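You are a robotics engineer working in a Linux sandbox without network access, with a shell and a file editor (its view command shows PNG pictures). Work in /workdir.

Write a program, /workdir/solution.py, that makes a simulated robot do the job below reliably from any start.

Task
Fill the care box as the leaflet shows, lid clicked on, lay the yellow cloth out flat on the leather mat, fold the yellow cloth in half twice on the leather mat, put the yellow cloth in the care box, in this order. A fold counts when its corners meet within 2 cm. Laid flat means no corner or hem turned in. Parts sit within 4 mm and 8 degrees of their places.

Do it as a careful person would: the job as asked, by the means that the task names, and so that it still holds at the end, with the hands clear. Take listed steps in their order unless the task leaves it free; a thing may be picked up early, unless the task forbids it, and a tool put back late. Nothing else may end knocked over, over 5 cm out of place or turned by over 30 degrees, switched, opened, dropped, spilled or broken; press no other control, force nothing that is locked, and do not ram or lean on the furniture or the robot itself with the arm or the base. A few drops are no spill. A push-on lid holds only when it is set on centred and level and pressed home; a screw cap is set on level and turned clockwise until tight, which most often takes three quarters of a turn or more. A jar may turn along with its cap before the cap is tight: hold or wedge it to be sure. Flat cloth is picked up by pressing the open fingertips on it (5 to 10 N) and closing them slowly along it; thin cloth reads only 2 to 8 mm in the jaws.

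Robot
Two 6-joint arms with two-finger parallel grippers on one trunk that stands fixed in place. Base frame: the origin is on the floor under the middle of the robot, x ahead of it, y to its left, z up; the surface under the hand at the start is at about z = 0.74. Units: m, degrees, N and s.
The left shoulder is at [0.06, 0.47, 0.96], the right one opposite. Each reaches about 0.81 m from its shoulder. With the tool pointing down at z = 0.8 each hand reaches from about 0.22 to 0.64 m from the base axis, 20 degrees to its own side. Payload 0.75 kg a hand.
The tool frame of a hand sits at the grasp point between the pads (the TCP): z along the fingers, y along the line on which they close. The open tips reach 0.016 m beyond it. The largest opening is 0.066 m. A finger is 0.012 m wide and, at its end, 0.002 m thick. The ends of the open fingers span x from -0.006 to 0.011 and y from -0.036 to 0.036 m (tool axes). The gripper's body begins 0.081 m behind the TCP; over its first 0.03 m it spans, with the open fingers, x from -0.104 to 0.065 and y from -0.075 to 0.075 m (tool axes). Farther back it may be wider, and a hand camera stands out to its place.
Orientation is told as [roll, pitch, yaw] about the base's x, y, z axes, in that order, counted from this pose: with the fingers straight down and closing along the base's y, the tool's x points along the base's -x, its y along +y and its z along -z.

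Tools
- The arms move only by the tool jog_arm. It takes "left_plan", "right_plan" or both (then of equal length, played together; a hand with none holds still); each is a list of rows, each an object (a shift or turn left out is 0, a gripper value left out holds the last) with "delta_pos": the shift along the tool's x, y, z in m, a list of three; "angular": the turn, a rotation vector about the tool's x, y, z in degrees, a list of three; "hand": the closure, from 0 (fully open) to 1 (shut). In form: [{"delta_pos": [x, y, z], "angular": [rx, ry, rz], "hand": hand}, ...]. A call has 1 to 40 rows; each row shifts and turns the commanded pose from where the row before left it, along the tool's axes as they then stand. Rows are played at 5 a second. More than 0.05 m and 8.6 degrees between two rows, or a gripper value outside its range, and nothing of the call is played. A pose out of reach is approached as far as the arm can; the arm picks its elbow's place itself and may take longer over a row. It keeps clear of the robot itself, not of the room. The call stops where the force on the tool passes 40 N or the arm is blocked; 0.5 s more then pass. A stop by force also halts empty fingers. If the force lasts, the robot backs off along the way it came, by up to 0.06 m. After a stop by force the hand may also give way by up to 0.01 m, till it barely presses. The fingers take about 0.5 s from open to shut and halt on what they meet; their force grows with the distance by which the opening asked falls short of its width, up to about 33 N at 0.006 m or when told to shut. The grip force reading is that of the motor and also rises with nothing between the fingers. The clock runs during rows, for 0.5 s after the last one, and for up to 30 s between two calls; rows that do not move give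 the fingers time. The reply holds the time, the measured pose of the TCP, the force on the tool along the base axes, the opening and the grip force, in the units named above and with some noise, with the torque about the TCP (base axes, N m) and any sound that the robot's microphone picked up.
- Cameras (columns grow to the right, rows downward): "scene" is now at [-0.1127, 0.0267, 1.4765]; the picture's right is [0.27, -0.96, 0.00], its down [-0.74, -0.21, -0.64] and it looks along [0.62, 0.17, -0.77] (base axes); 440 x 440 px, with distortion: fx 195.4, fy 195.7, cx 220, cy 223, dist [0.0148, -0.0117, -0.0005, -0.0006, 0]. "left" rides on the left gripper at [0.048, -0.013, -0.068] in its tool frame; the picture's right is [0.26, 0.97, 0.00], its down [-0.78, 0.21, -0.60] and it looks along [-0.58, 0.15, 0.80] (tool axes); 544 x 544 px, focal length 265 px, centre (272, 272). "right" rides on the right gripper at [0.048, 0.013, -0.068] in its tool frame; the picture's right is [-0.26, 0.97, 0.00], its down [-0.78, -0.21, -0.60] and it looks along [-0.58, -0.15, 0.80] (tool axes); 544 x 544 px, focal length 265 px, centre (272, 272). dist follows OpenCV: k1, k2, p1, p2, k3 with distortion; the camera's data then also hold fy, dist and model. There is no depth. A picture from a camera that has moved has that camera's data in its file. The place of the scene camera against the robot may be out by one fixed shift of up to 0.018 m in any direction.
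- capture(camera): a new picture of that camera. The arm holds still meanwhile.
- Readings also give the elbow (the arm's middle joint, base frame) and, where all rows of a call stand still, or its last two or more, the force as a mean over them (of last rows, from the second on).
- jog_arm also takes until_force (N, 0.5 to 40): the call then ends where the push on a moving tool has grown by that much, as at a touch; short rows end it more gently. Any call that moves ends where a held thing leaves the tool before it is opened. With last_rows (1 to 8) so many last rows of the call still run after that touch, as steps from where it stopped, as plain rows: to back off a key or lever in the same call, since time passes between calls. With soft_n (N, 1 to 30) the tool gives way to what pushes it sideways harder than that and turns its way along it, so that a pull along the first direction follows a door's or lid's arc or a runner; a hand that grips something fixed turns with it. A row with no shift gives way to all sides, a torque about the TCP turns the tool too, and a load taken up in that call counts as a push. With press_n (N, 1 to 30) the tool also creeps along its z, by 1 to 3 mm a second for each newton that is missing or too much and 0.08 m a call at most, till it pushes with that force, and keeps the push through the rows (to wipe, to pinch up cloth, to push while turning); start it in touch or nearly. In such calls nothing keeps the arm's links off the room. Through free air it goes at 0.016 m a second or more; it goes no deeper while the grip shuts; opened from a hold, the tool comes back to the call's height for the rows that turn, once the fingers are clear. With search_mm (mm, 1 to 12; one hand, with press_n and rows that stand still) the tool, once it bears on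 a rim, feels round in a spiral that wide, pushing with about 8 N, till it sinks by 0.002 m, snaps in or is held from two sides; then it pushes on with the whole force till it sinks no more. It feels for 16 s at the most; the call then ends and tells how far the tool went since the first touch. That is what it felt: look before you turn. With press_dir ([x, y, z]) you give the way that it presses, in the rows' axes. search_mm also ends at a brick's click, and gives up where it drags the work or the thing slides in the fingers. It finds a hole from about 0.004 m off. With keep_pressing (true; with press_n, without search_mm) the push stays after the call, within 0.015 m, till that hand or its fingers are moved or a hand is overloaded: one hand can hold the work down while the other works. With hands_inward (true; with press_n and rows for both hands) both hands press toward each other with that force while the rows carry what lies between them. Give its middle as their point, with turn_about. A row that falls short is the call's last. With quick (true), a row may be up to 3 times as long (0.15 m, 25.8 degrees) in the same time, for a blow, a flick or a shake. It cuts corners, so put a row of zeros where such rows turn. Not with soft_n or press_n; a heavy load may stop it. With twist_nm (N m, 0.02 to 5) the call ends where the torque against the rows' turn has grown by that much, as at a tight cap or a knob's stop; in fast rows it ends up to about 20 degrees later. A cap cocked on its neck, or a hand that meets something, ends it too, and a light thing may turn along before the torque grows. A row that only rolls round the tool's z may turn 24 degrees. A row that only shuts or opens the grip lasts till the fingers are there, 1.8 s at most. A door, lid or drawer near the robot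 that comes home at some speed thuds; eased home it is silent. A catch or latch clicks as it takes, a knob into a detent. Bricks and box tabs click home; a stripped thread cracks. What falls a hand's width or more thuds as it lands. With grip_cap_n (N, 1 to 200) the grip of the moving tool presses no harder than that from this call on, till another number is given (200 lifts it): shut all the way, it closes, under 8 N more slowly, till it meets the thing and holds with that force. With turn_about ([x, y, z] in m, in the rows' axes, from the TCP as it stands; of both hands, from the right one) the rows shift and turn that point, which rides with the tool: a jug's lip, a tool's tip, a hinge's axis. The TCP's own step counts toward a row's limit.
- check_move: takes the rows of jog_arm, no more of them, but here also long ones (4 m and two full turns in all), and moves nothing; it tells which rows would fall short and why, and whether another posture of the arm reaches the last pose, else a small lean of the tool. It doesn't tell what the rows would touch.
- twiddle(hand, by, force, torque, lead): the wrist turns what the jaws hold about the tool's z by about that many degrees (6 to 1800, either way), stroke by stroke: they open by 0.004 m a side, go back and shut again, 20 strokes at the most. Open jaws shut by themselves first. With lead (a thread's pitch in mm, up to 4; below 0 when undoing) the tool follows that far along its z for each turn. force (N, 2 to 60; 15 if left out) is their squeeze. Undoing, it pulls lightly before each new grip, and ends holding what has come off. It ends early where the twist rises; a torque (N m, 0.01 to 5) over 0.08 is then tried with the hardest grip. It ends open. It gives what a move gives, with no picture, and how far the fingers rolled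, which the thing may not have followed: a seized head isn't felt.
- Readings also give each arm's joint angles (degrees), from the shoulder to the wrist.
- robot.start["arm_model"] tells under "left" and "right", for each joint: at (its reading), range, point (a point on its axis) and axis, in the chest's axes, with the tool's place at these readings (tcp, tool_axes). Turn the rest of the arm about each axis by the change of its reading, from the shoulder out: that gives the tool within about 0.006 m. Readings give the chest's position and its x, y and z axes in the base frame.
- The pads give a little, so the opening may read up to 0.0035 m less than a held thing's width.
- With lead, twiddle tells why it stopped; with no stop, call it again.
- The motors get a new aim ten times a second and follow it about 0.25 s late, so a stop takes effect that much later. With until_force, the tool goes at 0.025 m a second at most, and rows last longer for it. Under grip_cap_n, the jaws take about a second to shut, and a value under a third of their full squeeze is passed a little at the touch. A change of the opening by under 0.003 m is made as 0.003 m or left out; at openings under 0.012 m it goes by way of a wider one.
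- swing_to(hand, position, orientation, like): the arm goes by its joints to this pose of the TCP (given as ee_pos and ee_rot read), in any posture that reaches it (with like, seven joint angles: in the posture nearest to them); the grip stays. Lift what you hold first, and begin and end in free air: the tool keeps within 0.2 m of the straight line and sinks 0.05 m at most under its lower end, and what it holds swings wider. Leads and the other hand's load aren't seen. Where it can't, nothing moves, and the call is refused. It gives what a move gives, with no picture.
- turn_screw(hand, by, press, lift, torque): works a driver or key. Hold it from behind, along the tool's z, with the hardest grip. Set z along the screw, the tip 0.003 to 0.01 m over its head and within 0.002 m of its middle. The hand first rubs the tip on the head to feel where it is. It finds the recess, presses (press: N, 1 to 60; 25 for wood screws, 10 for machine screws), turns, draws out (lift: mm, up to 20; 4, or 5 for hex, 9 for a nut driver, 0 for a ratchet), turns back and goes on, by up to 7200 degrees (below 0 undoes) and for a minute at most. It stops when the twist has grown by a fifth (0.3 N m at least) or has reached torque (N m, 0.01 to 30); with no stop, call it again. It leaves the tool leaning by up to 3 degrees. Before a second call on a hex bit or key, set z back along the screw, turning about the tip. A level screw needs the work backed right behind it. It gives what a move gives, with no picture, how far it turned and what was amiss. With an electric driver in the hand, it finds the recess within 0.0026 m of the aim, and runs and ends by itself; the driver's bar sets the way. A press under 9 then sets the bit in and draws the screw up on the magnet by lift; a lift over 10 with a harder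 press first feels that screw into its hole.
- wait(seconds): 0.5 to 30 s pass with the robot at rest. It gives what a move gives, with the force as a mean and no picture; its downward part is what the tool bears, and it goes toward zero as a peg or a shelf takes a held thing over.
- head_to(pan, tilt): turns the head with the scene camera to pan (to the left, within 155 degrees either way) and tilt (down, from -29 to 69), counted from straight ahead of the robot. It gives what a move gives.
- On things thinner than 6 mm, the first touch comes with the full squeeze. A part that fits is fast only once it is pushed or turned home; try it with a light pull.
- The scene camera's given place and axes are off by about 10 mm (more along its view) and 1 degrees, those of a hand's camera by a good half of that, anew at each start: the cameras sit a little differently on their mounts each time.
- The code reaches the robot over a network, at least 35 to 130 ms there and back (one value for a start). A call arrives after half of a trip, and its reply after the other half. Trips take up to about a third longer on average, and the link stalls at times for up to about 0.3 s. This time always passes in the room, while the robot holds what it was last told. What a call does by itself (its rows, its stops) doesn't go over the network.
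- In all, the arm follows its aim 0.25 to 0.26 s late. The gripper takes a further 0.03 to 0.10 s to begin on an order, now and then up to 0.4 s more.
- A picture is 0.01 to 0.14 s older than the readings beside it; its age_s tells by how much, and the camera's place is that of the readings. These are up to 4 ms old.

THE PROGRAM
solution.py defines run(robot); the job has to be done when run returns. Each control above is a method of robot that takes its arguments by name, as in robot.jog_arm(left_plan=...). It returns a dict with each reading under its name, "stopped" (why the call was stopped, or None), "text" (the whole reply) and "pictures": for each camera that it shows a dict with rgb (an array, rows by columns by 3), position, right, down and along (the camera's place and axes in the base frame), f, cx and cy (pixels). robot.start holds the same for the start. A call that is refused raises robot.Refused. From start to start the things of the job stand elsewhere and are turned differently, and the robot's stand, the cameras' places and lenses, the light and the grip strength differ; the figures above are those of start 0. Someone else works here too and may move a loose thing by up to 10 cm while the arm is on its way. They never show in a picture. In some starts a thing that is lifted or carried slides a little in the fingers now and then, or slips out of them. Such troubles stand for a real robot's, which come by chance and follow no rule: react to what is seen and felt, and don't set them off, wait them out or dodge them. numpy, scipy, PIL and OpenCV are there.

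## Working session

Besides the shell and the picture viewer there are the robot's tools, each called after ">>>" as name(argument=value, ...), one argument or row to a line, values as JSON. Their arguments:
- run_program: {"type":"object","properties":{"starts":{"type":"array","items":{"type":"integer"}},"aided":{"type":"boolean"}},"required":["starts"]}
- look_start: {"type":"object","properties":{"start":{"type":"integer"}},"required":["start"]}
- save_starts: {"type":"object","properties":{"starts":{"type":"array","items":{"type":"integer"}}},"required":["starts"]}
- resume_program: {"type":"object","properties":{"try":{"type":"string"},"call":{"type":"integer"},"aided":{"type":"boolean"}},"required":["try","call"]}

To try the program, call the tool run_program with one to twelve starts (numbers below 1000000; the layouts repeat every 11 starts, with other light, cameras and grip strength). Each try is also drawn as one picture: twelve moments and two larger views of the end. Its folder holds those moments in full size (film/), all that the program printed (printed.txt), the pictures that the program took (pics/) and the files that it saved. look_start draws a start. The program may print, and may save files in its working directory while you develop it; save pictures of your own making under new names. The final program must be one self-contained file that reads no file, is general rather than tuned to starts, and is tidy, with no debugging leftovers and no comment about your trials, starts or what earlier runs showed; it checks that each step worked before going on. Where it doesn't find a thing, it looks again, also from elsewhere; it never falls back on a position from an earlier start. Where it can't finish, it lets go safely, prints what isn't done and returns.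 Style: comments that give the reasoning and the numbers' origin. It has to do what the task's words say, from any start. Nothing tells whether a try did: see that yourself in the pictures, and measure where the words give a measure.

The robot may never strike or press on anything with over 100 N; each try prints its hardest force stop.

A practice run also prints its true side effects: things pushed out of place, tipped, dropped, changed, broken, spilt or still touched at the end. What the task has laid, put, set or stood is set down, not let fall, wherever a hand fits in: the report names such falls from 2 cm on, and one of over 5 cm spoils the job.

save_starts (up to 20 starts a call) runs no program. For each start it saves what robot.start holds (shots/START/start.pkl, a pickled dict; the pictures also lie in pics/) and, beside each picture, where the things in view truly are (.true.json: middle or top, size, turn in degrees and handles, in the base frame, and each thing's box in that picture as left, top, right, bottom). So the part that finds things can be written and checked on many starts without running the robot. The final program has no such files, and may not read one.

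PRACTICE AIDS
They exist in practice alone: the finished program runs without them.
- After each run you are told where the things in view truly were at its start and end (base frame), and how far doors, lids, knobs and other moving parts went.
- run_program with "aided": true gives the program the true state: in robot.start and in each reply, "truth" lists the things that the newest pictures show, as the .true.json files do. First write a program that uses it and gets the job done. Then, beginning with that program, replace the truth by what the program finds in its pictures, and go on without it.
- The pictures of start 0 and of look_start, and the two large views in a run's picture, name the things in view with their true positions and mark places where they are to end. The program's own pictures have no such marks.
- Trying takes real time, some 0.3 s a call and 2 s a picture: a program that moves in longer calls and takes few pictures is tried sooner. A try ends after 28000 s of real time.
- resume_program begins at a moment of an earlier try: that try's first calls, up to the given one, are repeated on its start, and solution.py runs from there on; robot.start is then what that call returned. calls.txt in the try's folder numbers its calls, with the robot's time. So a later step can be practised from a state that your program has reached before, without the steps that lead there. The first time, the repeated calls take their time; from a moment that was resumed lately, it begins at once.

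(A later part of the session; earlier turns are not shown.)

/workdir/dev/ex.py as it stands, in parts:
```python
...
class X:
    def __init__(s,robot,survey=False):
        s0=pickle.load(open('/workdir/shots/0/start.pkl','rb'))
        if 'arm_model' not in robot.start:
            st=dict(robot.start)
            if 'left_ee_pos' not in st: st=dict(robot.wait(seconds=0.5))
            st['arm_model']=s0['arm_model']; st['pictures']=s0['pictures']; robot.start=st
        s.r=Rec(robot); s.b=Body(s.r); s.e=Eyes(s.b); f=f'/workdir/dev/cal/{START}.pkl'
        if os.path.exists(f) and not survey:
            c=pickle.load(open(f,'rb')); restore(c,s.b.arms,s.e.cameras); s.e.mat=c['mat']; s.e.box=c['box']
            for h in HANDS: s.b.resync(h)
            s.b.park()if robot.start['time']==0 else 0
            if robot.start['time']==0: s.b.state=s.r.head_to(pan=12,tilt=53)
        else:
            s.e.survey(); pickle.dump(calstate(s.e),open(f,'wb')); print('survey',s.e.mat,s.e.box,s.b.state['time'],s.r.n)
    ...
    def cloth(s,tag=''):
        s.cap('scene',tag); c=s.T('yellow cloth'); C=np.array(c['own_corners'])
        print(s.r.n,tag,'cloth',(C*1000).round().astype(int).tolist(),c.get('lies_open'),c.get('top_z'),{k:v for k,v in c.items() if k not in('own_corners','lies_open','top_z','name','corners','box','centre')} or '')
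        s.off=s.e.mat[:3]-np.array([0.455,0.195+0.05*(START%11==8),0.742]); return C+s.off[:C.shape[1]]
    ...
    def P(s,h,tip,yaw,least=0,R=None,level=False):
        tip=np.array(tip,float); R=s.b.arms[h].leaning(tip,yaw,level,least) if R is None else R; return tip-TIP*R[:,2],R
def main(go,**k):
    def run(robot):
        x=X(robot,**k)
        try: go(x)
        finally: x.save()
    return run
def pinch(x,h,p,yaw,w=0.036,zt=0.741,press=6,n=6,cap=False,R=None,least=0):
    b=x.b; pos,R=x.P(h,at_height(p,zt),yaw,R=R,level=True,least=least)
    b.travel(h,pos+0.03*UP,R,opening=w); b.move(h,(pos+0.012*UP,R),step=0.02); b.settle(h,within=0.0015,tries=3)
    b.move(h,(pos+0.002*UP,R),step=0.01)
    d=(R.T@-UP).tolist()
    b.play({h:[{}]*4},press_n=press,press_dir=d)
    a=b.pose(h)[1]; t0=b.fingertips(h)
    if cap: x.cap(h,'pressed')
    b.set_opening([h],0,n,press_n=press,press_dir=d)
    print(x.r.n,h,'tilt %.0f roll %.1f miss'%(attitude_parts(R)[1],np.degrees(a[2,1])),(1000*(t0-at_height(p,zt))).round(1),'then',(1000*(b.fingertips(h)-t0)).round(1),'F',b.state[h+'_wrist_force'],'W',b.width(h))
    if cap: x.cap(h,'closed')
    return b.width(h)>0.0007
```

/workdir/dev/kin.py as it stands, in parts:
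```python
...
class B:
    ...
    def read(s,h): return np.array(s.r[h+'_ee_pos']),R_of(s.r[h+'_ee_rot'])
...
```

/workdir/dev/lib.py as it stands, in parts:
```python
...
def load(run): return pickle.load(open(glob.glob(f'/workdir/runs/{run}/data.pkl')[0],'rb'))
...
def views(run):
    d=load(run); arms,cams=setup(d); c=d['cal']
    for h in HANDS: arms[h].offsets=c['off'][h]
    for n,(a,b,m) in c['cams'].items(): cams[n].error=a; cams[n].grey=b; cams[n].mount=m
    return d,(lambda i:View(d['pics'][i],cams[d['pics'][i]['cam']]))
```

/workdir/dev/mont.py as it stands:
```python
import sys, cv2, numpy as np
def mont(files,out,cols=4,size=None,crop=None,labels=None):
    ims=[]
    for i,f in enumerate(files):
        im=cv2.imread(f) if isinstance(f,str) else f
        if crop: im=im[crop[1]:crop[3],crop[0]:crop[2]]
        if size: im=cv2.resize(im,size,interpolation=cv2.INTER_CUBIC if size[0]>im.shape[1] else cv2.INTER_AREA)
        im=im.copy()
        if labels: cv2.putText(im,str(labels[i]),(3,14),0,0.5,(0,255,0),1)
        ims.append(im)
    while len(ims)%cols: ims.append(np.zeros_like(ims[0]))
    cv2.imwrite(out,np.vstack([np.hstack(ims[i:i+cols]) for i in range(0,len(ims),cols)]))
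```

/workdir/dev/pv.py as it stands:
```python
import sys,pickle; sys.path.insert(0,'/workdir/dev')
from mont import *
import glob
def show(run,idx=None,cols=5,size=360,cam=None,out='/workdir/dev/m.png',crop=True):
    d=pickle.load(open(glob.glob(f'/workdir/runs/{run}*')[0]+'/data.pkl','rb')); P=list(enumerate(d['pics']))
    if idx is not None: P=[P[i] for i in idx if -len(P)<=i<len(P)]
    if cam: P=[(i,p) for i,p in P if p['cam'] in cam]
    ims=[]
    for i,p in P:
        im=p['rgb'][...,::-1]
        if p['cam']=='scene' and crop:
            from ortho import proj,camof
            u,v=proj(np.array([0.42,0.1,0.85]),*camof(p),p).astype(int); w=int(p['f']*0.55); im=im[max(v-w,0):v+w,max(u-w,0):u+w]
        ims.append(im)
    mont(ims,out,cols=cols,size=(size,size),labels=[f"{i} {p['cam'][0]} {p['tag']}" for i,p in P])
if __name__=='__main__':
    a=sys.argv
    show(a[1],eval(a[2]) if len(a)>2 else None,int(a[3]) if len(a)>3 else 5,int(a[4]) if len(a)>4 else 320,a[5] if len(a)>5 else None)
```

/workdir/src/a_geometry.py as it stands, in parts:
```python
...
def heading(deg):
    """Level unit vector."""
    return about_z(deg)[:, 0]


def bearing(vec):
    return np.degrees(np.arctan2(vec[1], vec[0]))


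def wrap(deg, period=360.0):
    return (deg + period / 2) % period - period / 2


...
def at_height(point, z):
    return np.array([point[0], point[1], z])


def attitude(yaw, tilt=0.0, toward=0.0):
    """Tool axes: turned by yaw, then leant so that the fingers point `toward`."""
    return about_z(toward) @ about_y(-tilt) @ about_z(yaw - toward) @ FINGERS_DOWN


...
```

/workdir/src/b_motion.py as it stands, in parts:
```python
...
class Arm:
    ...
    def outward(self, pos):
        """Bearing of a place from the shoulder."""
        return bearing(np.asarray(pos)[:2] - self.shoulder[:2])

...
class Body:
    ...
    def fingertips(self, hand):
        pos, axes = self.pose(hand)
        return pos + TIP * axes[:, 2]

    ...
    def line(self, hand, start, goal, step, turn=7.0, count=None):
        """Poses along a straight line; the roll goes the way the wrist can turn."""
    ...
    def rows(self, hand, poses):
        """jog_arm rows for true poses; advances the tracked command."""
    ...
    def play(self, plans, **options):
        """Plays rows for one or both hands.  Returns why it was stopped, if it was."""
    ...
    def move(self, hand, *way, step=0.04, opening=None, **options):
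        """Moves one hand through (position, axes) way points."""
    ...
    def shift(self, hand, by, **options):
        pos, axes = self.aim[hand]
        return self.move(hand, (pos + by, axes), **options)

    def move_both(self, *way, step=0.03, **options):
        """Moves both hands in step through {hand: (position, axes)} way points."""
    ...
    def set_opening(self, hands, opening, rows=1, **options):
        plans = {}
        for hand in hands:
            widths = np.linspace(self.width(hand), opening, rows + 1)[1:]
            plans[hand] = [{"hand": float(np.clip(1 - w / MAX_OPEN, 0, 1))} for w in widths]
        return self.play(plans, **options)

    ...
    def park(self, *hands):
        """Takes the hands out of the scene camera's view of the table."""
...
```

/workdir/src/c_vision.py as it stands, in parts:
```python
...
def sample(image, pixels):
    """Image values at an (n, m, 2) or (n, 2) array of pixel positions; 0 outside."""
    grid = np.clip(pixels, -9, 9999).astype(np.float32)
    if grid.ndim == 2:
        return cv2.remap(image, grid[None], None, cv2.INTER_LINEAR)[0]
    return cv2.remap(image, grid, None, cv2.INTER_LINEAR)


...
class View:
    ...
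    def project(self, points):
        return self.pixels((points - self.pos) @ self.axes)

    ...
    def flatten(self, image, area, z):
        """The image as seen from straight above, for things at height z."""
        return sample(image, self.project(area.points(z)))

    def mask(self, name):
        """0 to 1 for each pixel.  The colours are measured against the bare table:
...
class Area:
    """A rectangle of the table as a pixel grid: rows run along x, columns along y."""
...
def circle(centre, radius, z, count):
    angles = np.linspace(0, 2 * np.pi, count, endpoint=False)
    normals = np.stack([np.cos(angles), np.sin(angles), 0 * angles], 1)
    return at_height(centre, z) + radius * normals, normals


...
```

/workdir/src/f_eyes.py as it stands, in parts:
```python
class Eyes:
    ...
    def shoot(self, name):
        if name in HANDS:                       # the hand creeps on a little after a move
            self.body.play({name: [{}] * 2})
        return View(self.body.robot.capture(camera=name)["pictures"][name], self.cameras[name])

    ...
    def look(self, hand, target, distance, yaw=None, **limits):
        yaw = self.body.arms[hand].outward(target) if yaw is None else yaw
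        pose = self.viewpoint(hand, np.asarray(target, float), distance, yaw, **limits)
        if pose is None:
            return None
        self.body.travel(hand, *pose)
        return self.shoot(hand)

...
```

>>> resume_program(
  try="011_start0",
  call=74,
  aided=true,
)

```text
start 0: the program crashed; ended at 96 s after 0 calls; force stops 0; side effects: none; picture: runs/012_start0/film.png
truly, at the start (base frame, m): care box middle [0.435, 0.39, 0.753], turned -28.0 degrees; polish tin middle [0.567, -0.036, 0.759], turned -91.0 degrees; polish brush middle [0.638, -0.175, 0.757], turned 77.0 degrees; polish tin lid middle [0.513, -0.116, 0.745], turned -83.0 degrees; yellow cloth middle [0.389, -0.132, 0.758], its own corners [[0.358, -0.022, 0.741], [0.364, -0.124, 0.741], [0.49, -0.228, 0.741], [0.319, -0.151, 0.741]], 24% lying open; leather mat top [0.455, 0.195, 0.742], turned -90.0 degrees; care box top [0.418, 0.357, 0.747], turned -28.0 degrees; long candle arm middle [0.31, -0.595, 0.769], turned -90.0 degrees; candlestick foot middle [0.49, -0.595, 0.819], turned -90.0 degrees; drip pan middle [0.41, -0.355, 0.745], turned -90.0 degrees; drip pan middle [0.315, -0.355, 0.745], turned -90.0 degrees
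truly, at the end (base frame, m): care box middle [0.452, 0.504, 0.751], turned -89.0 degrees; polish tin middle [0.567, -0.036, 0.759], turned -91.0 degrees; polish brush middle [0.638, -0.175, 0.757], turned 77.0 degrees; polish tin lid middle [0.513, -0.116, 0.745], turned -83.0 degrees; yellow cloth middle [0.389, -0.132, 0.758], its own corners [[0.358, -0.022, 0.741], [0.364, -0.124, 0.741], [0.49, -0.228, 0.741], [0.319, -0.151, 0.741]], 24% lying open; leather mat top [0.455, 0.195, 0.742], turned -90.0 degrees; care box top [0.415, 0.504, 0.745], turned -89.0 degrees; drip pan middle [0.315, -0.355, 0.745], turned -90.0 degrees; flat offcut middle [0.265, 0.752, 0.888], turned -173.0 degrees; drip pan middle [0.41, -0.355, 0.745], turned -90.0 degrees; long candle arm middle [0.31, -0.595, 0.769], turned -90.0 degrees; drip pan middle [0.315, -0.26, 0.745], turned -90.0 degrees; drip pan middle [0.41, -0.26, 0.745], turned -90.0 degrees; drip pan middle [0.5, -0.307, 0.745], turned -90.0 degrees; candlestick foot middle [0.49, -0.595, 0.819], turned -90.0 degrees; large forged hook middle [0.07, 0.73, 0.883], turned -172.0 degrees
Traceback (most recent call last):
  File "/workdir/dev/ex.py", line 52, in run
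    x=X(robot,**k)
  File "/workdir/dev/ex.py", line 30, in __init__
    s.r=Rec(robot); s.b=Body(s.r); s.e=Eyes(s.b); f=f'/workdir/dev/cal/{START}.pkl'
                                       ~~~~^^^^^
  File "/workdir/src/f_eyes.py", line 7, in __init__
    self.cameras = {h: Camera(pictures[h], body.arms[h], body.reading(h)) for h in HANDS}
                              ~~~~~~~~^^^
KeyError: 'left'
```

```bash
cd /workdir; python3 - <<'EOF'
p='dev/ex.py'; s=open(p).read()
s=s.replace("if 'arm_model' not in robot.start:","if len(robot.start.get('pictures',{}))<3:")
open(p,'w').write(s)
EOF
```

```text
(no output)
```

>>> resume_program(
  try="011_start0",
  call=74,
  aided=true,
)

```text
start 0: the program ran to its end; ended at 127 s after 27 calls; force stops 0; side effects: care cloth is still touched; picture: runs/013_start0/film.png
truly, at the start (base frame, m): care box middle [0.435, 0.39, 0.753], turned -28.0 degrees; polish tin middle [0.567, -0.036, 0.759], turned -91.0 degrees; polish brush middle [0.638, -0.175, 0.757], turned 77.0 degrees; polish tin lid middle [0.513, -0.116, 0.745], turned -83.0 degrees; yellow cloth middle [0.389, -0.132, 0.758], its own corners [[0.358, -0.022, 0.741], [0.364, -0.124, 0.741], [0.49, -0.228, 0.741], [0.319, -0.151, 0.741]], 24% lying open; leather mat top [0.455, 0.195, 0.742], turned -90.0 degrees; care box top [0.418, 0.357, 0.747], turned -28.0 degrees; long candle arm middle [0.31, -0.595, 0.769], turned -90.0 degrees; candlestick foot middle [0.49, -0.595, 0.819], turned -90.0 degrees; drip pan middle [0.41, -0.355, 0.745], turned -90.0 degrees; drip pan middle [0.315, -0.355, 0.745], turned -90.0 degrees
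truly, at the end (base frame, m): care box middle [0.452, 0.504, 0.751], turned -89.0 degrees; polish tin middle [0.567, -0.036, 0.759], turned -91.0 degrees; polish brush middle [0.638, -0.175, 0.757], turned 77.0 degrees; polish tin lid middle [0.513, -0.116, 0.745], turned -83.0 degrees; yellow cloth middle [0.392, -0.136, 0.758], its own corners [[0.358, -0.022, 0.741], [0.366, -0.124, 0.741], [0.494, -0.23, 0.75], [0.314, -0.17, 0.741]], 24% lying open; leather mat top [0.455, 0.195, 0.742], turned -90.0 degrees; care box top [0.415, 0.504, 0.745], turned -89.0 degrees; drip pan middle [0.41, -0.26, 0.745], turned -90.0 degrees; drip pan middle [0.5, -0.307, 0.745], turned -90.0 degrees; drip pan middle [0.315, -0.26, 0.745], turned -90.0 degrees; drip pan middle [0.41, -0.355, 0.745], turned -90.0 degrees; short candle arm middle [0.585, -0.32, 0.767], turned -90.0 degrees; drip pan middle [0.315, -0.355, 0.745], turned -90.0 degrees; candlestick foot middle [0.49, -0.595, 0.819], turned -90.0 degrees; long candle arm middle [0.31, -0.595, 0.769], turned -90.0 degrees
1 start cloth [[358, -22, 741], [364, -124, 741], [490, -228, 741], [319, -151, 741]] 0.24 0.792 
14 left tilt 32 roll -0.4 miss [ 1.5 -2.8  3.9] then [ 3.4 -0.2  0. ] F [-2.4, 8.5, 9.2] W 0.0
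16 D cloth [[358, -22, 741], [364, -124, 741], [490, -228, 741], [314, -169, 741]] 0.24 0.792 
25 right tilt 0 roll 0.2 miss [ 1.3  2.1 -0.4] then [2.  1.6 0.4] F [-3.8, -2.0, 6.6] W 0.002
27 C cloth [[358, -22, 741], [366, -124, 741], [494, -230, 750], [314, -170, 741]] 0.24 0.793
```

```bash
cd /workdir; python3 dev/pv.py 013_start0 'range(9)' 5 384 left,right
```

```text
(no output)
```

View /workdir/dev/m.png

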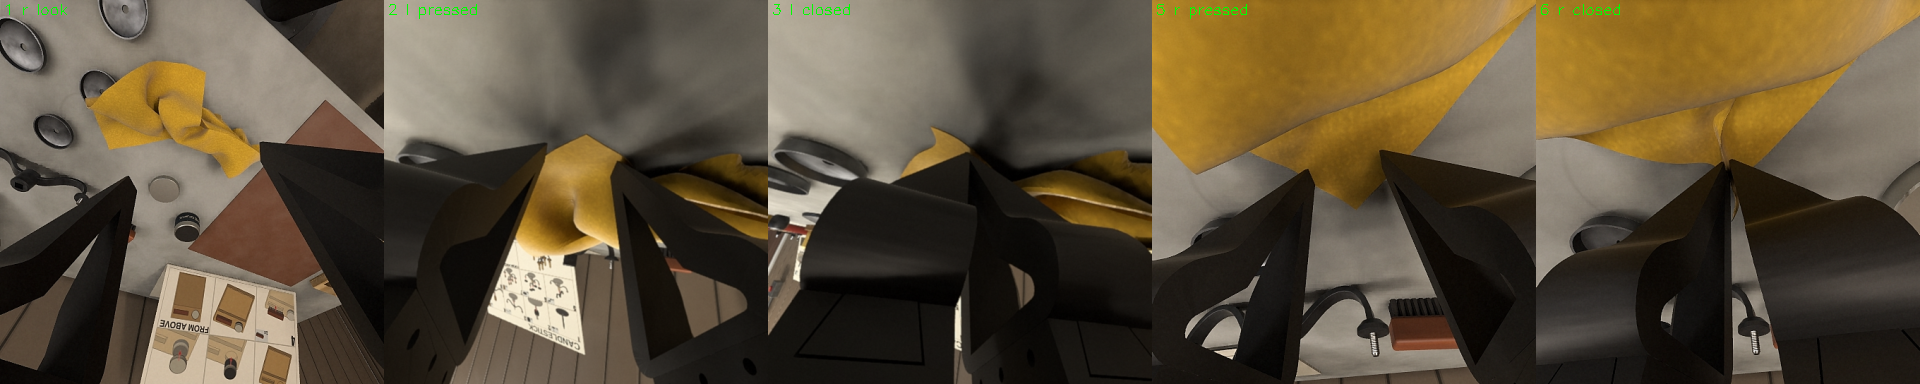

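```bash
cd /workdir/dev; cat > t_o.py <<'EOF'
from lib import *
d,V=views('011_start0'); A=Area((0.25,-0.3),(0.55,0.06),0.0006); ims=[]
C=np.array([[358, -22, 741], [364, -124, 741], [490, -228, 741], [319, -151, 741]])/1000+[-0.002,0.002,0]
d2,V2=views('013_start0')
for v in [V2(1)]+[V(i) for i in (9,10,11,12,13,14,16)]:
    im=np.clip(v.flatten(v.rgb,A,0.742),0,255).astype(np.uint8)[...,::-1].copy()
    for c,n in zip(C,'ABCD'):
        r=((c[:2]-A.low)/A.cell).astype(int); cv2.circle(im,(r[1],r[0]),4,(0,0,255),1)
    ims.append(im[::-1,::-1])
mont(ims,'m.png',4,(480,400))
EOF
python3 t_o.py
```

```text
(no output)
```

View /workdir/dev/m.png

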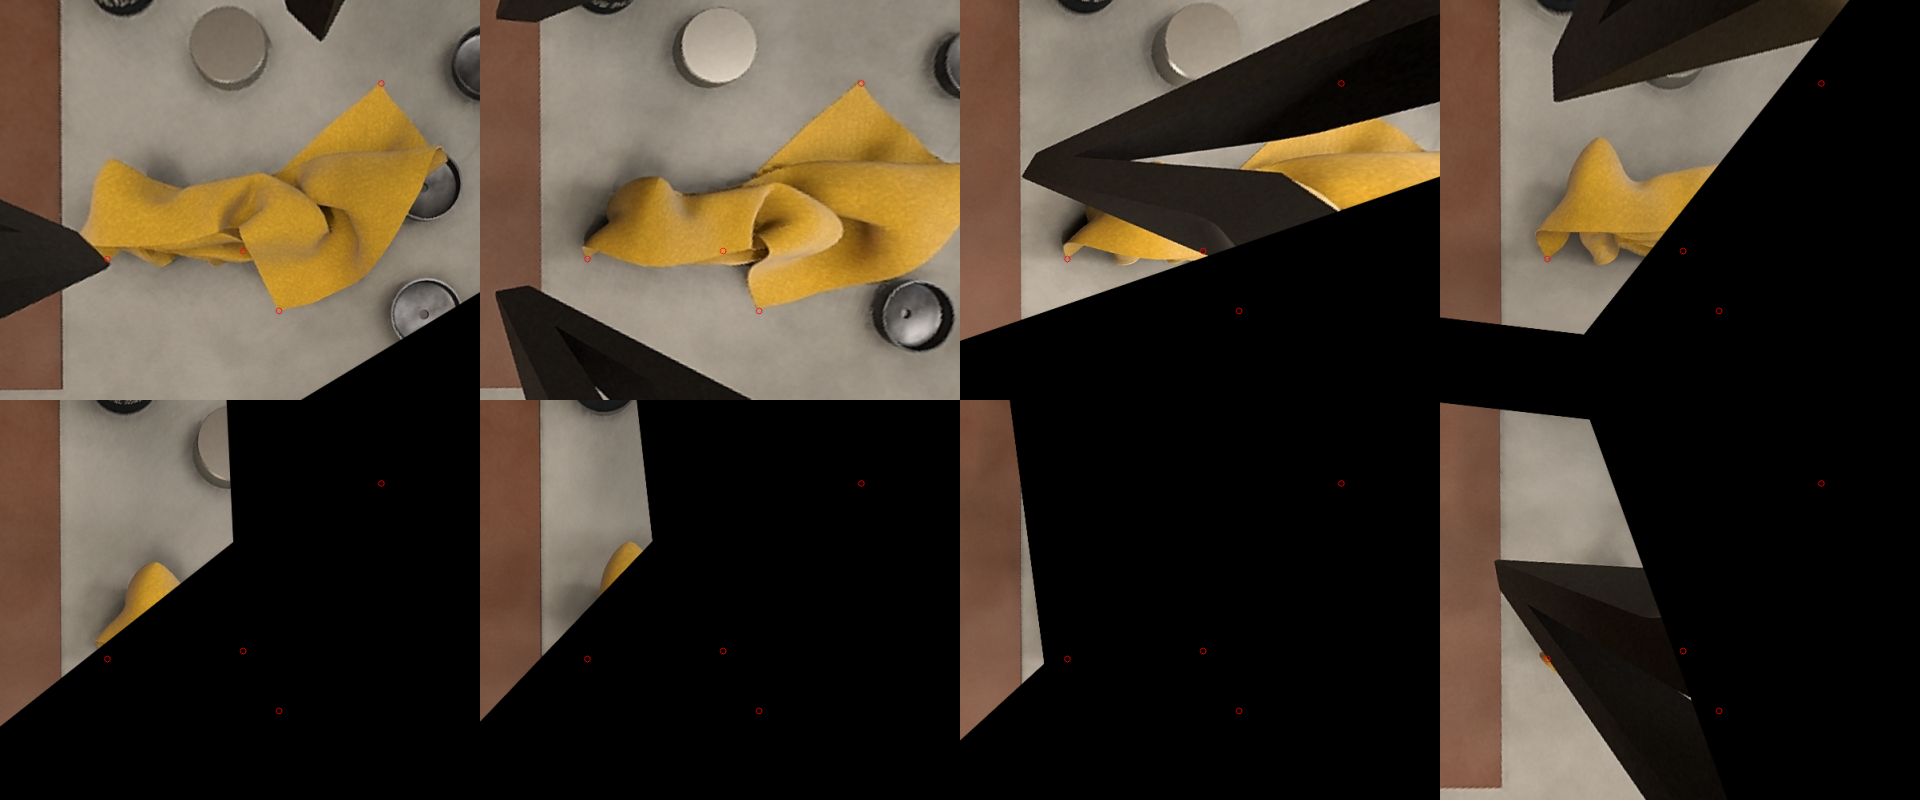

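```bash
cd /workdir; cat > solution.py <<'EOF'
import sys; sys.path.insert(0,'/workdir/dev')
from ex import *
def go(x):
    b,e=x.b,x.e; h='right'
    b.set_opening(['left'],0.04); b.shift('left',0.08*UP); 
    b.move('left',([0.33,0.3,1.0],attitude(0)),([0.33,0.47,1.08],attitude(0)))
EOF
python3 - <<'EOF'
p='/workdir/dev/ex.py'; s=open(p).read()
s=s.replace("s.b.park()if robot.start['time']==0 else 0","s.b.park() if robot.start['time']==0 else 0")
open(p,'w').write(s)
EOF
cat >> solution.py <<'EOF'
    b.move(h,x.P(h,[0.46,-0.2,0.85],0),x.P(h,[0.42,-0.1,1.17],0),step=0.025); x.cloth('up')
    b.move(h,x.P(h,[0.45,0.2,1.15],45),step=0.025); x.cloth('over')
    x.r.tag='side'; b.move('left',([0.4,0.45,1.0],attitude(-90,35,-90))); e.shoot('left'); b.park('left')
    b.move(h,x.P(h,[0.5,0.24,1.1],60),x.P(h,[0.42,0.1,0.92],60),x.P(h,[0.32,-0.03,0.76],60),step=0.02); x.cloth('down')
    x.r.tag='top'; e.look('left',[0.42,0.15,0.74],0.33); b.park('left')
run=main(go)
EOF
```

```text
(no output)
```

>>> resume_program(
  try="013_start0",
  call=101,
  aided=true,
)

```text
start 0: the program ran to its end; ended at 162 s after 17 calls; force stops 0; side effects: care cloth is still touched; picture: runs/014_start0/film.png
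truly, at the start (base frame, m): care box middle [0.435, 0.39, 0.753], turned -28.0 degrees; polish tin middle [0.567, -0.036, 0.759], turned -91.0 degrees; polish brush middle [0.638, -0.175, 0.757], turned 77.0 degrees; polish tin lid middle [0.513, -0.116, 0.745], turned -83.0 degrees; yellow cloth middle [0.389, -0.132, 0.758], its own corners [[0.358, -0.022, 0.741], [0.364, -0.124, 0.741], [0.49, -0.228, 0.741], [0.319, -0.151, 0.741]], 24% lying open; leather mat top [0.455, 0.195, 0.742], turned -90.0 degrees; care box top [0.418, 0.357, 0.747], turned -28.0 degrees; long candle arm middle [0.31, -0.595, 0.769], turned -90.0 degrees; candlestick foot middle [0.49, -0.595, 0.819], turned -90.0 degrees; drip pan middle [0.41, -0.355, 0.745], turned -90.0 degrees; drip pan middle [0.315, -0.355, 0.745], turned -90.0 degrees
truly, at the end (base frame, m): care box middle [0.452, 0.504, 0.751], turned -89.0 degrees; polish tin middle [0.567, -0.036, 0.759], turned -91.0 degrees; polish brush middle [0.638, -0.175, 0.757], turned 77.0 degrees; yellow cloth middle [0.393, 0.059, 0.753], its own corners [[0.344, 0.146, 0.743], [0.473, 0.097, 0.773], [0.342, -0.022, 0.758], [0.492, 0.09, 0.753]], 30% lying open; leather mat top [0.455, 0.195, 0.742], turned -90.0 degrees; care box top [0.415, 0.504, 0.745], turned -89.0 degrees; drip pan middle [0.315, -0.26, 0.745], turned -90.0 degrees; drip pan middle [0.41, -0.26, 0.745], turned -90.0 degrees; drip pan middle [0.315, -0.355, 0.745], turned -90.0 degrees; drip pan middle [0.5, -0.307, 0.745], turned -90.0 degrees; drip pan middle [0.41, -0.355, 0.745], turned -90.0 degrees; flat offcut middle [0.265, 0.752, 0.888], turned -173.0 degrees; short candle arm middle [0.585, -0.32, 0.767], turned -90.0 degrees; large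 forged hook middle [0.07, 0.73, 0.883], turned -172.0 degrees
5 up cloth [[467, -96, 794], [374, -132, 913], [442, -111, 1177], [381, -155, 910]] 0.12 1.177 
7 over cloth [[331, 182, 745], [465, 237, 870], [456, 166, 1144], [487, 255, 871]] 0.14 1.144 
13 down cloth [[344, 146, 743], [473, 97, 773], [343, -21, 759], [492, 91, 752]] 0.3 0.774
```

```bash
cd /workdir; tail -3 runs/013_start0/calls.txt | cut -c1-150; python3 dev/pv.py 014_start0 'range(9)' 5 384
```

```text
99 126.4 s jog_arm
100 126.5 s capture
101 126.7 s capture
```

View /workdir/dev/m.png

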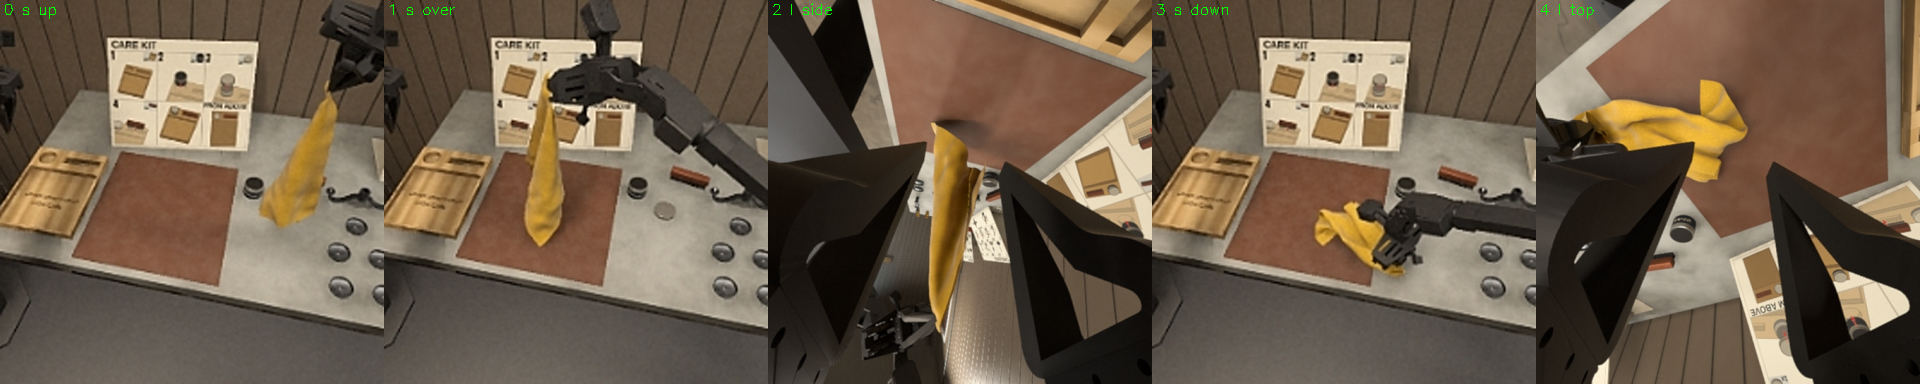

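```bash
cd /workdir; cat >> dev/ex.py <<'EOF'
def tipdir(x,view,c,z=0.742,r=0.03):
    """dev: direction in which the corner at c points, from the cloth mask"""
    a=np.arange(0,360,3.); P=at_height(c,z)+r*np.stack([heading(t) for t in a]); m=sample(view.mask('cloth'),view.project(P))
    v=(m[:,None]*np.stack([heading(t) for t in a])).sum(0); return bearing(-v),m.mean()*360
def pickyaw(x,h,p,d):
    out=x.b.arms[h].outward(p); return min((d+180,d),key=lambda y:abs(wrap(y-out))-(40 if y==d+180 else 0))
def release(x,hands,w=0.03,up=0.05):
    b=x.b; b.set_opening(hands,w,3)
    b.play({h:b.rows(h,b.line(h,b.aim[h],(b.aim[h][0]+up*UP,b.aim[h][1]),0.015)) for h in hands})
EOF
cat > solution.py <<'EOF'
import sys; sys.path.insert(0,'/workdir/dev')
from ex import *
def go(x):
    b,e=x.b,x.e
    C=x.cloth('start'); h='right'
    ok=pinch(x,h,C[3][:2]-0.022*heading(145)[:2],-35)
    b.move(h,x.P(h,[0.335,-0.15,0.77],-35),x.P(h,[0.33,-0.05,0.77],-45),x.P(h,[0.33,0.04,0.755],-50),x.P(h,[0.325,0.06,0.745],-50),step=0.02)
    release(x,[h]); x.r.tag='top'; v=e.look('right',[0.4,-0.08,0.74],0.3); b.park(); C=x.cloth('D moved')
    print([tipdir(x,v,c) for c in C])
run=main(go)
EOF
```

```text
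(no output)
```

>>> resume_program(
  try="011_start0",
  call=74,
  aided=true,
)

```text
start 0: the program ran to its end; ended at 121 s after 16 calls; force stops 0; side effects: none; picture: runs/015_start0/film.png
truly, at the start (base frame, m): care box middle [0.435, 0.39, 0.753], turned -28.0 degrees; polish tin middle [0.567, -0.036, 0.759], turned -91.0 degrees; polish brush middle [0.638, -0.175, 0.757], turned 77.0 degrees; polish tin lid middle [0.513, -0.116, 0.745], turned -83.0 degrees; yellow cloth middle [0.389, -0.132, 0.758], its own corners [[0.358, -0.022, 0.741], [0.364, -0.124, 0.741], [0.49, -0.228, 0.741], [0.319, -0.151, 0.741]], 24% lying open; leather mat top [0.455, 0.195, 0.742], turned -90.0 degrees; care box top [0.418, 0.357, 0.747], turned -28.0 degrees; long candle arm middle [0.31, -0.595, 0.769], turned -90.0 degrees; candlestick foot middle [0.49, -0.595, 0.819], turned -90.0 degrees; drip pan middle [0.41, -0.355, 0.745], turned -90.0 degrees; drip pan middle [0.315, -0.355, 0.745], turned -90.0 degrees
truly, at the end (base frame, m): care box middle [0.452, 0.504, 0.751], turned -89.0 degrees; polish tin middle [0.567, -0.036, 0.759], turned -91.0 degrees; polish brush middle [0.638, -0.175, 0.757], turned 77.0 degrees; polish tin lid middle [0.513, -0.116, 0.745], turned -83.0 degrees; yellow cloth middle [0.389, -0.133, 0.758], its own corners [[0.358, -0.022, 0.741], [0.365, -0.123, 0.741], [0.49, -0.229, 0.741], [0.31, -0.151, 0.741]], 24% lying open; leather mat top [0.455, 0.195, 0.742], turned -90.0 degrees; care box top [0.415, 0.504, 0.745], turned -89.0 degrees; drip pan middle [0.315, -0.355, 0.745], turned -90.0 degrees; flat offcut middle [0.265, 0.752, 0.888], turned -173.0 degrees; drip pan middle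 [0.41, -0.355, 0.745], turned -90.0 degrees; long candle arm middle [0.31, -0.595, 0.769], turned -90.0 degrees; drip pan middle [0.315, -0.26, 0.745], turned -90.0 degrees; drip pan middle [0.41, -0.26, 0.745], turned -90.0 degrees; drip pan middle [0.5, -0.307, 0.745], turned -90.0 degrees; candlestick foot middle [0.49, -0.595, 0.819], turned -90.0 degrees; short candle arm middle [0.585, -0.32, 0.767], turned -90.0 degrees
1 start cloth [[358, -22, 741], [364, -124, 741], [490, -228, 741], [319, -151, 741]] 0.24 0.792 
8 right tilt 0 roll 0.3 miss [ 0.7  0.7 -0.6] then [-0.   0.2  0.2] F [-2.6, -2.0, 9.0] W 0.0
16 D moved cloth [[358, -22, 741], [365, -123, 741], [490, -229, 741], [310, -151, 741]] 0.24 0.792 
[(np.float64(138.78675212834128), np.float32(85.53959)), (np.float64(167.0222511402319), np.float32(213.70712)), (np.float64(-8.101989225998004), np.float32(85.90982)), (np.float64(161.0357667096443), np.float32(74.972374))]
```

```bash
cd /workdir; python3 dev/pv.py 015_start0 'range(1,3)' 2 500
```

```text
(no output)
```

View /workdir/dev/m.png

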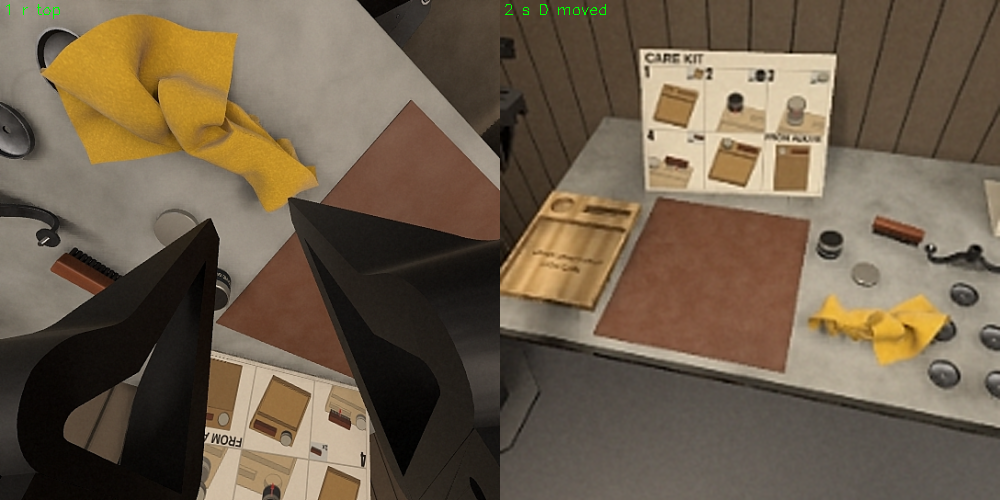

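```bash
cd /workdir; python3 - <<'EOF'
p='dev/ex.py'; s=open(p).read()
s=s.replace("""R=R,level=True,least=least)
    b.travel""","""R=R,level=True,least=least)
    cx=0.004-0.0045*np.clip(R[2,0]/0.15,-1,1); pos=pos-cx*R[:,0]
    b.travel""").replace("t0=b.fingertips(h)","t0=b.fingertips(h)+cx*a[:,0]").replace("(b.fingertips(h)-t0)","(b.fingertips(h)+cx*a[:,0]-t0)")
open(p,'w').write(s)
EOF
cat > solution.py <<'EOF'
import sys; sys.path.insert(0,'/workdir/dev')
from ex import *
def go(x):
    b,e=x.b,x.e
    C=x.cloth('start')
    ok=pinch(x,'left',C[3][:2]-0.03*heading(150)[:2],-42,cap=True)
    x.cloth('D')
    ok2=pinch(x,'right',C[2][:2]-0.028*heading(-5)[:2],-5,cap=True)
    x.cloth('C')
    if not(ok and ok2): return
    up={h:(b.aim[h][0]+0.05*UP,b.aim[h][1]) for h in HANDS}
    def two(xx,z,yc,d,yl=-45,yr=45): return {'left':x.P('left',[xx,yc+d/2,z],yl),'right':x.P('right',[xx,yc-d/2,z],yr)}
    b.move_both(up,step=0.02); x.cloth('up')
    b.move_both(two(0.36,1.0,-0.13,0.2),two(0.38,1.12,0.0,0.24),step=0.025); x.cloth('hang')
    b.move_both(two(0.54,1.08,0.17,0.255),step=0.025); x.cloth('far')
run=main(go)
EOF
```

```text
(no output)
```

>>> resume_program(
  try="011_start0",
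  call=74,
  aided=true,
)

```text
start 0: the program ran to its end; ended at 126 s after 27 calls; force stops 0; side effects: care cloth is still touched; picture: runs/016_start0/film.png
truly, at the start (base frame, m): care box middle [0.435, 0.39, 0.753], turned -28.0 degrees; polish tin middle [0.567, -0.036, 0.759], turned -91.0 degrees; polish brush middle [0.638, -0.175, 0.757], turned 77.0 degrees; polish tin lid middle [0.513, -0.116, 0.745], turned -83.0 degrees; yellow cloth middle [0.389, -0.132, 0.758], its own corners [[0.358, -0.022, 0.741], [0.364, -0.124, 0.741], [0.49, -0.228, 0.741], [0.319, -0.151, 0.741]], 24% lying open; leather mat top [0.455, 0.195, 0.742], turned -90.0 degrees; care box top [0.418, 0.357, 0.747], turned -28.0 degrees; long candle arm middle [0.31, -0.595, 0.769], turned -90.0 degrees; candlestick foot middle [0.49, -0.595, 0.819], turned -90.0 degrees; drip pan middle [0.41, -0.355, 0.745], turned -90.0 degrees; drip pan middle [0.315, -0.355, 0.745], turned -90.0 degrees
truly, at the end (base frame, m): care box middle [0.452, 0.504, 0.751], turned -89.0 degrees; polish tin middle [0.567, -0.036, 0.759], turned -91.0 degrees; polish brush middle [0.638, -0.175, 0.757], turned 77.0 degrees; polish tin lid middle [0.513, -0.116, 0.745], turned -83.0 degrees; yellow cloth middle [0.516, 0.034, 0.873], its own corners [[0.464, -0.029, 0.741], [0.546, 0.08, 0.811], [0.539, 0.036, 1.093], [0.554, 0.126, 0.816]], 12% lying open; leather mat top [0.455, 0.195, 0.742], turned -90.0 degrees; care box top [0.415, 0.504, 0.745], turned -89.0 degrees; care kit leaflet middle [0.791, 0.219, 0.873], turned -81.0 degrees
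1 start cloth [[358, -22, 741], [364, -124, 741], [490, -228, 741], [319, -151, 741]] 0.24 0.792 
8 left tilt 34 roll -0.2 miss [-0.8 -2.   1.2] then [ 1.1  0.3 -1.9] F [-4.0, 10.3, 5.0] W 0.0235
10 D cloth [[358, -22, 741], [365, -124, 741], [490, -229, 741], [314, -160, 741]] 0.24 0.792 
19 right tilt 0 roll 0.4 miss [ 1.   0.8 -0.3] then [0.9 0.2 0.1] F [-1.5, -2.0, 9.0] W 0.0018
21 C cloth [[359, -22, 741], [366, -123, 741], [485, -229, 761], [314, -161, 741]] 0.24 0.793 
23 up cloth [[359, -21, 741], [368, -126, 741], [478, -234, 791], [313, -156, 741]] 0.24 0.791 
25 hang cloth [[410, -80, 756], [369, -159, 873], [399, -112, 1135], [393, -158, 856]] 0.11 1.135 
27 far cloth [[464, -29, 741], [545, 83, 811], [539, 36, 1093], [554, 129, 817]] 0.12 1.093
```

```bash
cd /workdir; python3 dev/pv.py 016_start0 '[1,2,4,5,6,7,8,9]' 4 400
```

```text
(no output)
```

View /workdir/dev/m.png

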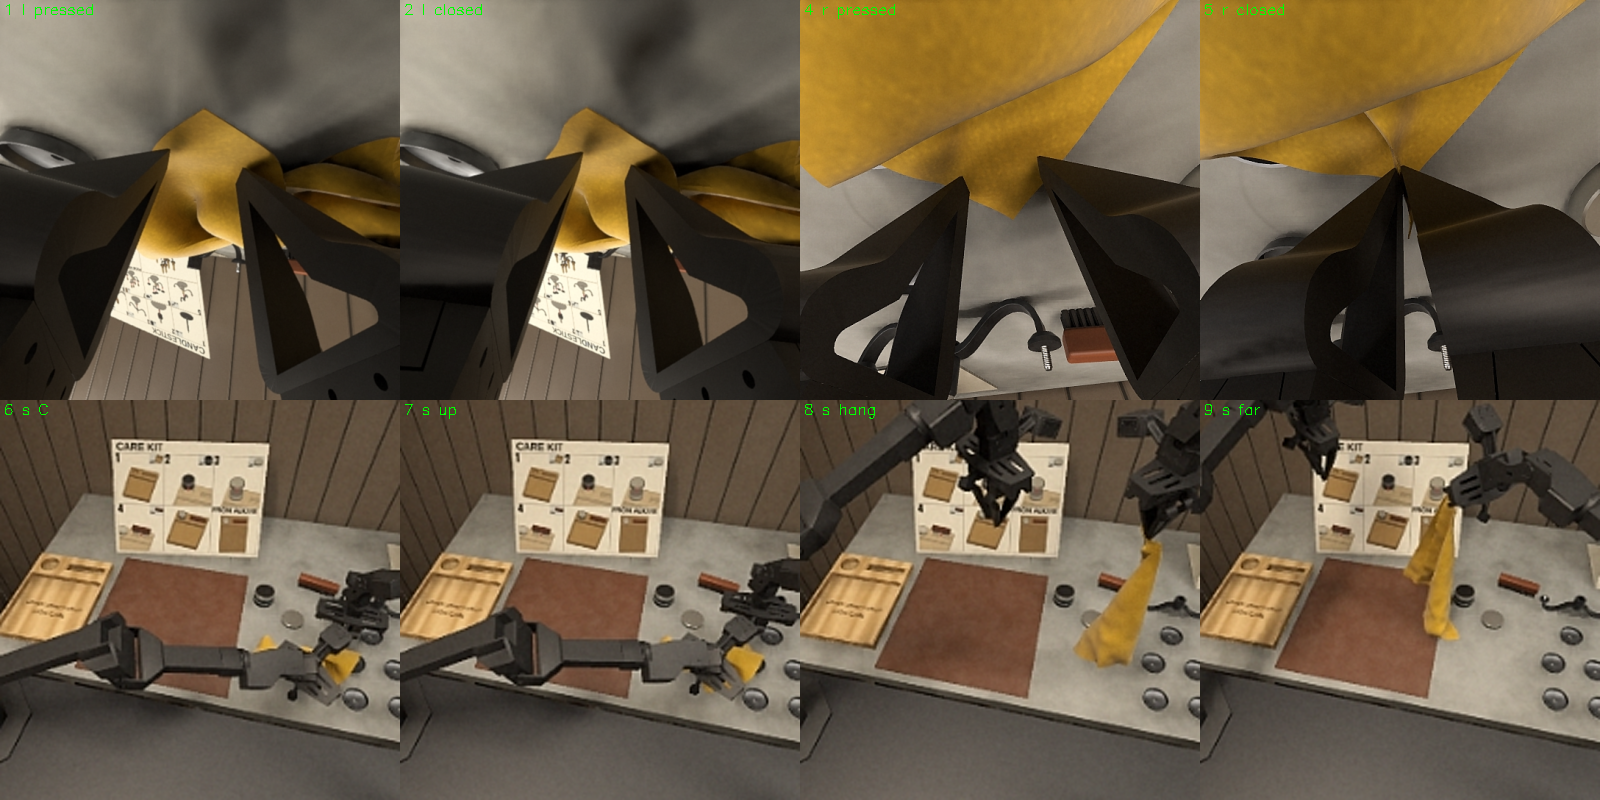

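```bash
cd /workdir/dev; python3 - <<'EOF'
from lib import *
for run in('013_start0','016_start0'):
  d=load(run)
  for p in d['pics'][1:8]:
    s=p['state']
    if 'left_width' in s: print(p['tag'],s['time'],s['left_width'],s['left_finger_force'],s['left_wrist_force'],s['left_ft_torque'],s['left_ee_pos'],s['left_ee_rot'],s['left_joint angles'])
EOF
sed -n 78,86p ../runs/016_start0/calls.txt
```

```text
look 99.6 0.0295 0.0 [0.7, 1.3, -3.3] [-0.07, -0.13, -0.01] [0.3294, 0.4697, 1.0714] [0.5, 0.3, 2.8] [0.5, -16.7, 0.0, 105.5, -0.5, 91.6, 3.2]
pressed 112.3 0.0355 0.2 [-3.8, 8.1, 8.1] [0.29, 0.05, 0.13] [0.3271, -0.1626, 0.7592] [-2.3, -33.3, -39.7] [71.3, 68.4, 0.0, 39.0, -21.2, 44.4, 42.4]
closed 114.6 0.0 25.7 [-2.4, 8.5, 9.2] [0.2, -0.02, 0.06] [0.3304, -0.1628, 0.7592] [-2.4, -33.7, -39.3] [71.1, 68.7, 0.0, 38.5, -21.5, 44.2, 42.7]
D 114.6 0.0 25.7 [-2.4, 8.5, 9.2] [0.2, -0.02, 0.06] [0.3304, -0.1628, 0.7592] [-2.4, -33.7, -39.3] [71.1, 68.7, 0.0, 38.5, -21.5, 44.2, 42.7]
pressed 123.3 0.0 25.7 [-3.3, 11.5, 8.9] [-0.18, 0.01, -0.07] [0.3307, -0.1633, 0.759] [-2.5, -33.8, -39.2] [71.1, 68.9, 0.0, 38.2, -21.5, 44.3, 42.7]
closed 126.4 0.0 25.7 [-2.3, 10.5, 8.4] [-0.17, 0.02, -0.1] [0.3306, -0.1635, 0.759] [-2.5, -33.8, -39.2] [71.1, 68.9, 0.0, 38.1, -21.5, 44.3, 42.7]
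C 126.4 0.0 25.7 [-2.3, 10.5, 8.4] [-0.17, 0.02, -0.1] [0.3306, -0.1635, 0.759] [-2.5, -33.8, -39.2] [71.1, 68.9, 0.0, 38.1, -21.5, 44.3, 42.7]
pressed 104.6 0.0355 0.0 [-0.4, 0.1, 1.8] [0.15, 0.1, 0.08] [0.3373, -0.1686, 0.7611] [-2.2, -35.6, -39.8] [70.9, 70.2, 0.0, 35.7, -22.7, 44.0, 42.6]
closed 106.4 0.0235 0.1 [-4.0, 10.3, 5.0] [-0.2, -0.05, -0.07] [0.3383, -0.1683, 0.7592] [-2.2, -35.8, -39.9] [70.9, 70.2, 0.0, 36.2, -23.0, 43.3, 42.8]
D 106.4 0.0235 0.1 [-4.0, 10.3, 5.0] [-0.2, -0.05, -0.07] [0.3383, -0.1683, 0.7592] [-2.2, -35.8, -39.9] [70.9, 70.2, 0.0, 36.2, -23.0, 43.3, 42.8]
pressed 115.2 0.0235 0.1 [-1.4, 6.8, 4.1] [-0.15, -0.01, -0.05] [0.3384, -0.1684, 0.7591] [-2.1, -35.8, -39.9] [70.9, 70.3, 0.0, 35.9, -23.0, 43.4, 42.8]
closed 117.7 0.0235 0.1 [-2.6, 5.3, 5.7] [-0.08, -0.02, -0.05] [0.3385, -0.1685, 0.7591] [-2.1, -35.8, -39.9] [70.9, 70.4, 0.0, 35.9, -23.0, 43.4, 42.8]
C 117.7 0.0235 0.1 [-2.6, 5.3, 5.7] [-0.08, -0.02, -0.05] [0.3385, -0.1685, 0.7591] [-2.1, -35.8, -39.9] [70.9, 70.4, 0.0, 35.9, -23.0, 43.4, 42.8]
up 119.1 0.0235 0.0 [5.2, -16.5, -3.4] [-0.18, -0.08, -0.06] [0.3372, -0.1655, 0.7836] [-1.3, -34.3, -40.0] [70.9, 67.9, 0.0, 35.4, -21.3, 47.8, 40.8]
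78 102.4 s jog_arm
79 103.4 s jog_arm
80 104.6 s jog_arm
81 104.7 s capture
82 106.4 s jog_arm
83 106.5 s capture
84 106.7 s capture
85 109.5 s jog_arm
86 110.3 s jog_arm
```

```bash
cd /workdir; cat > solution.py <<'EOF'
import sys; sys.path.insert(0,'/workdir/dev')
from ex import *
def go(x):
    b,e=x.b,x.e
    C=x.cloth('start'); h='right'
    ok=pinch(x,h,C[3][:2]-0.028*heading(148)[:2],-32,cap=True); print(b.state['text'][:300])
    if not ok: return
    b.move(h,x.P(h,[0.335,-0.15,0.77],-35),x.P(h,[0.33,-0.05,0.77],-45),x.P(h,[0.33,0.02,0.755],-50),x.P(h,[0.325,0.04,0.745],-50),step=0.02)
    release(x,[h]); x.r.tag='top'; v=e.look('right',[0.4,-0.08,0.74],0.3); b.park(); C=x.cloth('D moved')
    print(np.array([tipdir(x,v,c) for c in C]).round().tolist())
run=main(go)
EOF
```

```text
(no output)
```

>>> resume_program(
  try="011_start0",
  call=74,
  aided=true,
)

```text
start 0: the program ran to its end; ended at 107 s after 10 calls; force stops 0; side effects: care cloth is still touched; picture: runs/017_start0/film.png
truly, at the start (base frame, m): care box middle [0.435, 0.39, 0.753], turned -28.0 degrees; polish tin middle [0.567, -0.036, 0.759], turned -91.0 degrees; polish brush middle [0.638, -0.175, 0.757], turned 77.0 degrees; polish tin lid middle [0.513, -0.116, 0.745], turned -83.0 degrees; yellow cloth middle [0.389, -0.132, 0.758], its own corners [[0.358, -0.022, 0.741], [0.364, -0.124, 0.741], [0.49, -0.228, 0.741], [0.319, -0.151, 0.741]], 24% lying open; leather mat top [0.455, 0.195, 0.742], turned -90.0 degrees; care box top [0.418, 0.357, 0.747], turned -28.0 degrees; long candle arm middle [0.31, -0.595, 0.769], turned -90.0 degrees; candlestick foot middle [0.49, -0.595, 0.819], turned -90.0 degrees; drip pan middle [0.41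, -0.355, 0.745], turned -90.0 degrees; drip pan middle [0.315, -0.355, 0.745], turned -90.0 degrees
truly, at the end (base frame, m): care box middle [0.452, 0.504, 0.751], turned -89.0 degrees; polish tin middle [0.567, -0.036, 0.759], turned -91.0 degrees; polish brush middle [0.638, -0.175, 0.757], turned 77.0 degrees; polish tin lid middle [0.513, -0.116, 0.745], turned -83.0 degrees; yellow cloth middle [0.388, -0.132, 0.758], its own corners [[0.358, -0.022, 0.741], [0.365, -0.123, 0.741], [0.49, -0.229, 0.741], [0.31, -0.157, 0.741]], 24% lying open; leather mat top [0.455, 0.195, 0.742], turned -90.0 degrees; care box top [0.415, 0.504, 0.745], turned -89.0 degrees; drip pan middle [0.315, -0.26, 0.745], turned -90.0 degrees; drip pan middle [0.315, -0.355, 0.745], turned -90.0 degrees; drip pan middle [0.41, -0.355, 0.745], turned -90.0 degrees; drip pan middle [0.5, -0.307, 0.745], turned -90.0 degrees; short candle arm middle [0.585, -0.32, 0.767], turned -90.0 degrees; flat offcut middle [0.265, 0.752, 0.888], turned -173.0 degrees; large forged hook middle [0.07, 0.73, 0.883], turned -172.0 degrees; long candle arm middle [0.31, -0.595, 0.769], turned -90.0 degrees
1 start cloth [[358, -22, 741], [364, -124, 741], [490, -228, 741], [319, -151, 741]] 0.24 0.792 
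9 right tilt 0 roll -0.0 miss [-0.7  0.4 -0.6] then [0.5 1.1 0.1] F [-3.3, -3.4, 7.7] W 0.0
time: 107.3
left_ee_pos: [0.3293, 0.4695, 1.0728]
left_ee_rot: [0.5, 0.1, 2.8]
left_wrist_force: [2.1, 0.6, -1.7]
left_mean force: [1.37, 0.14, -1.48]
left_ft_torque: [0.0, -0.12, 0.02]
left_width: 0.0295
left_finger_force: 0.0
left_joint angles: [0.5, -16.8, 0.0, 105.3, -0.5, 91.7, 3.2]
left_elbow:
```

```bash
cd /workdir; python3 dev/pv.py 017_start0 'range(1,5)' 4 450
```

```text
(no output)
```

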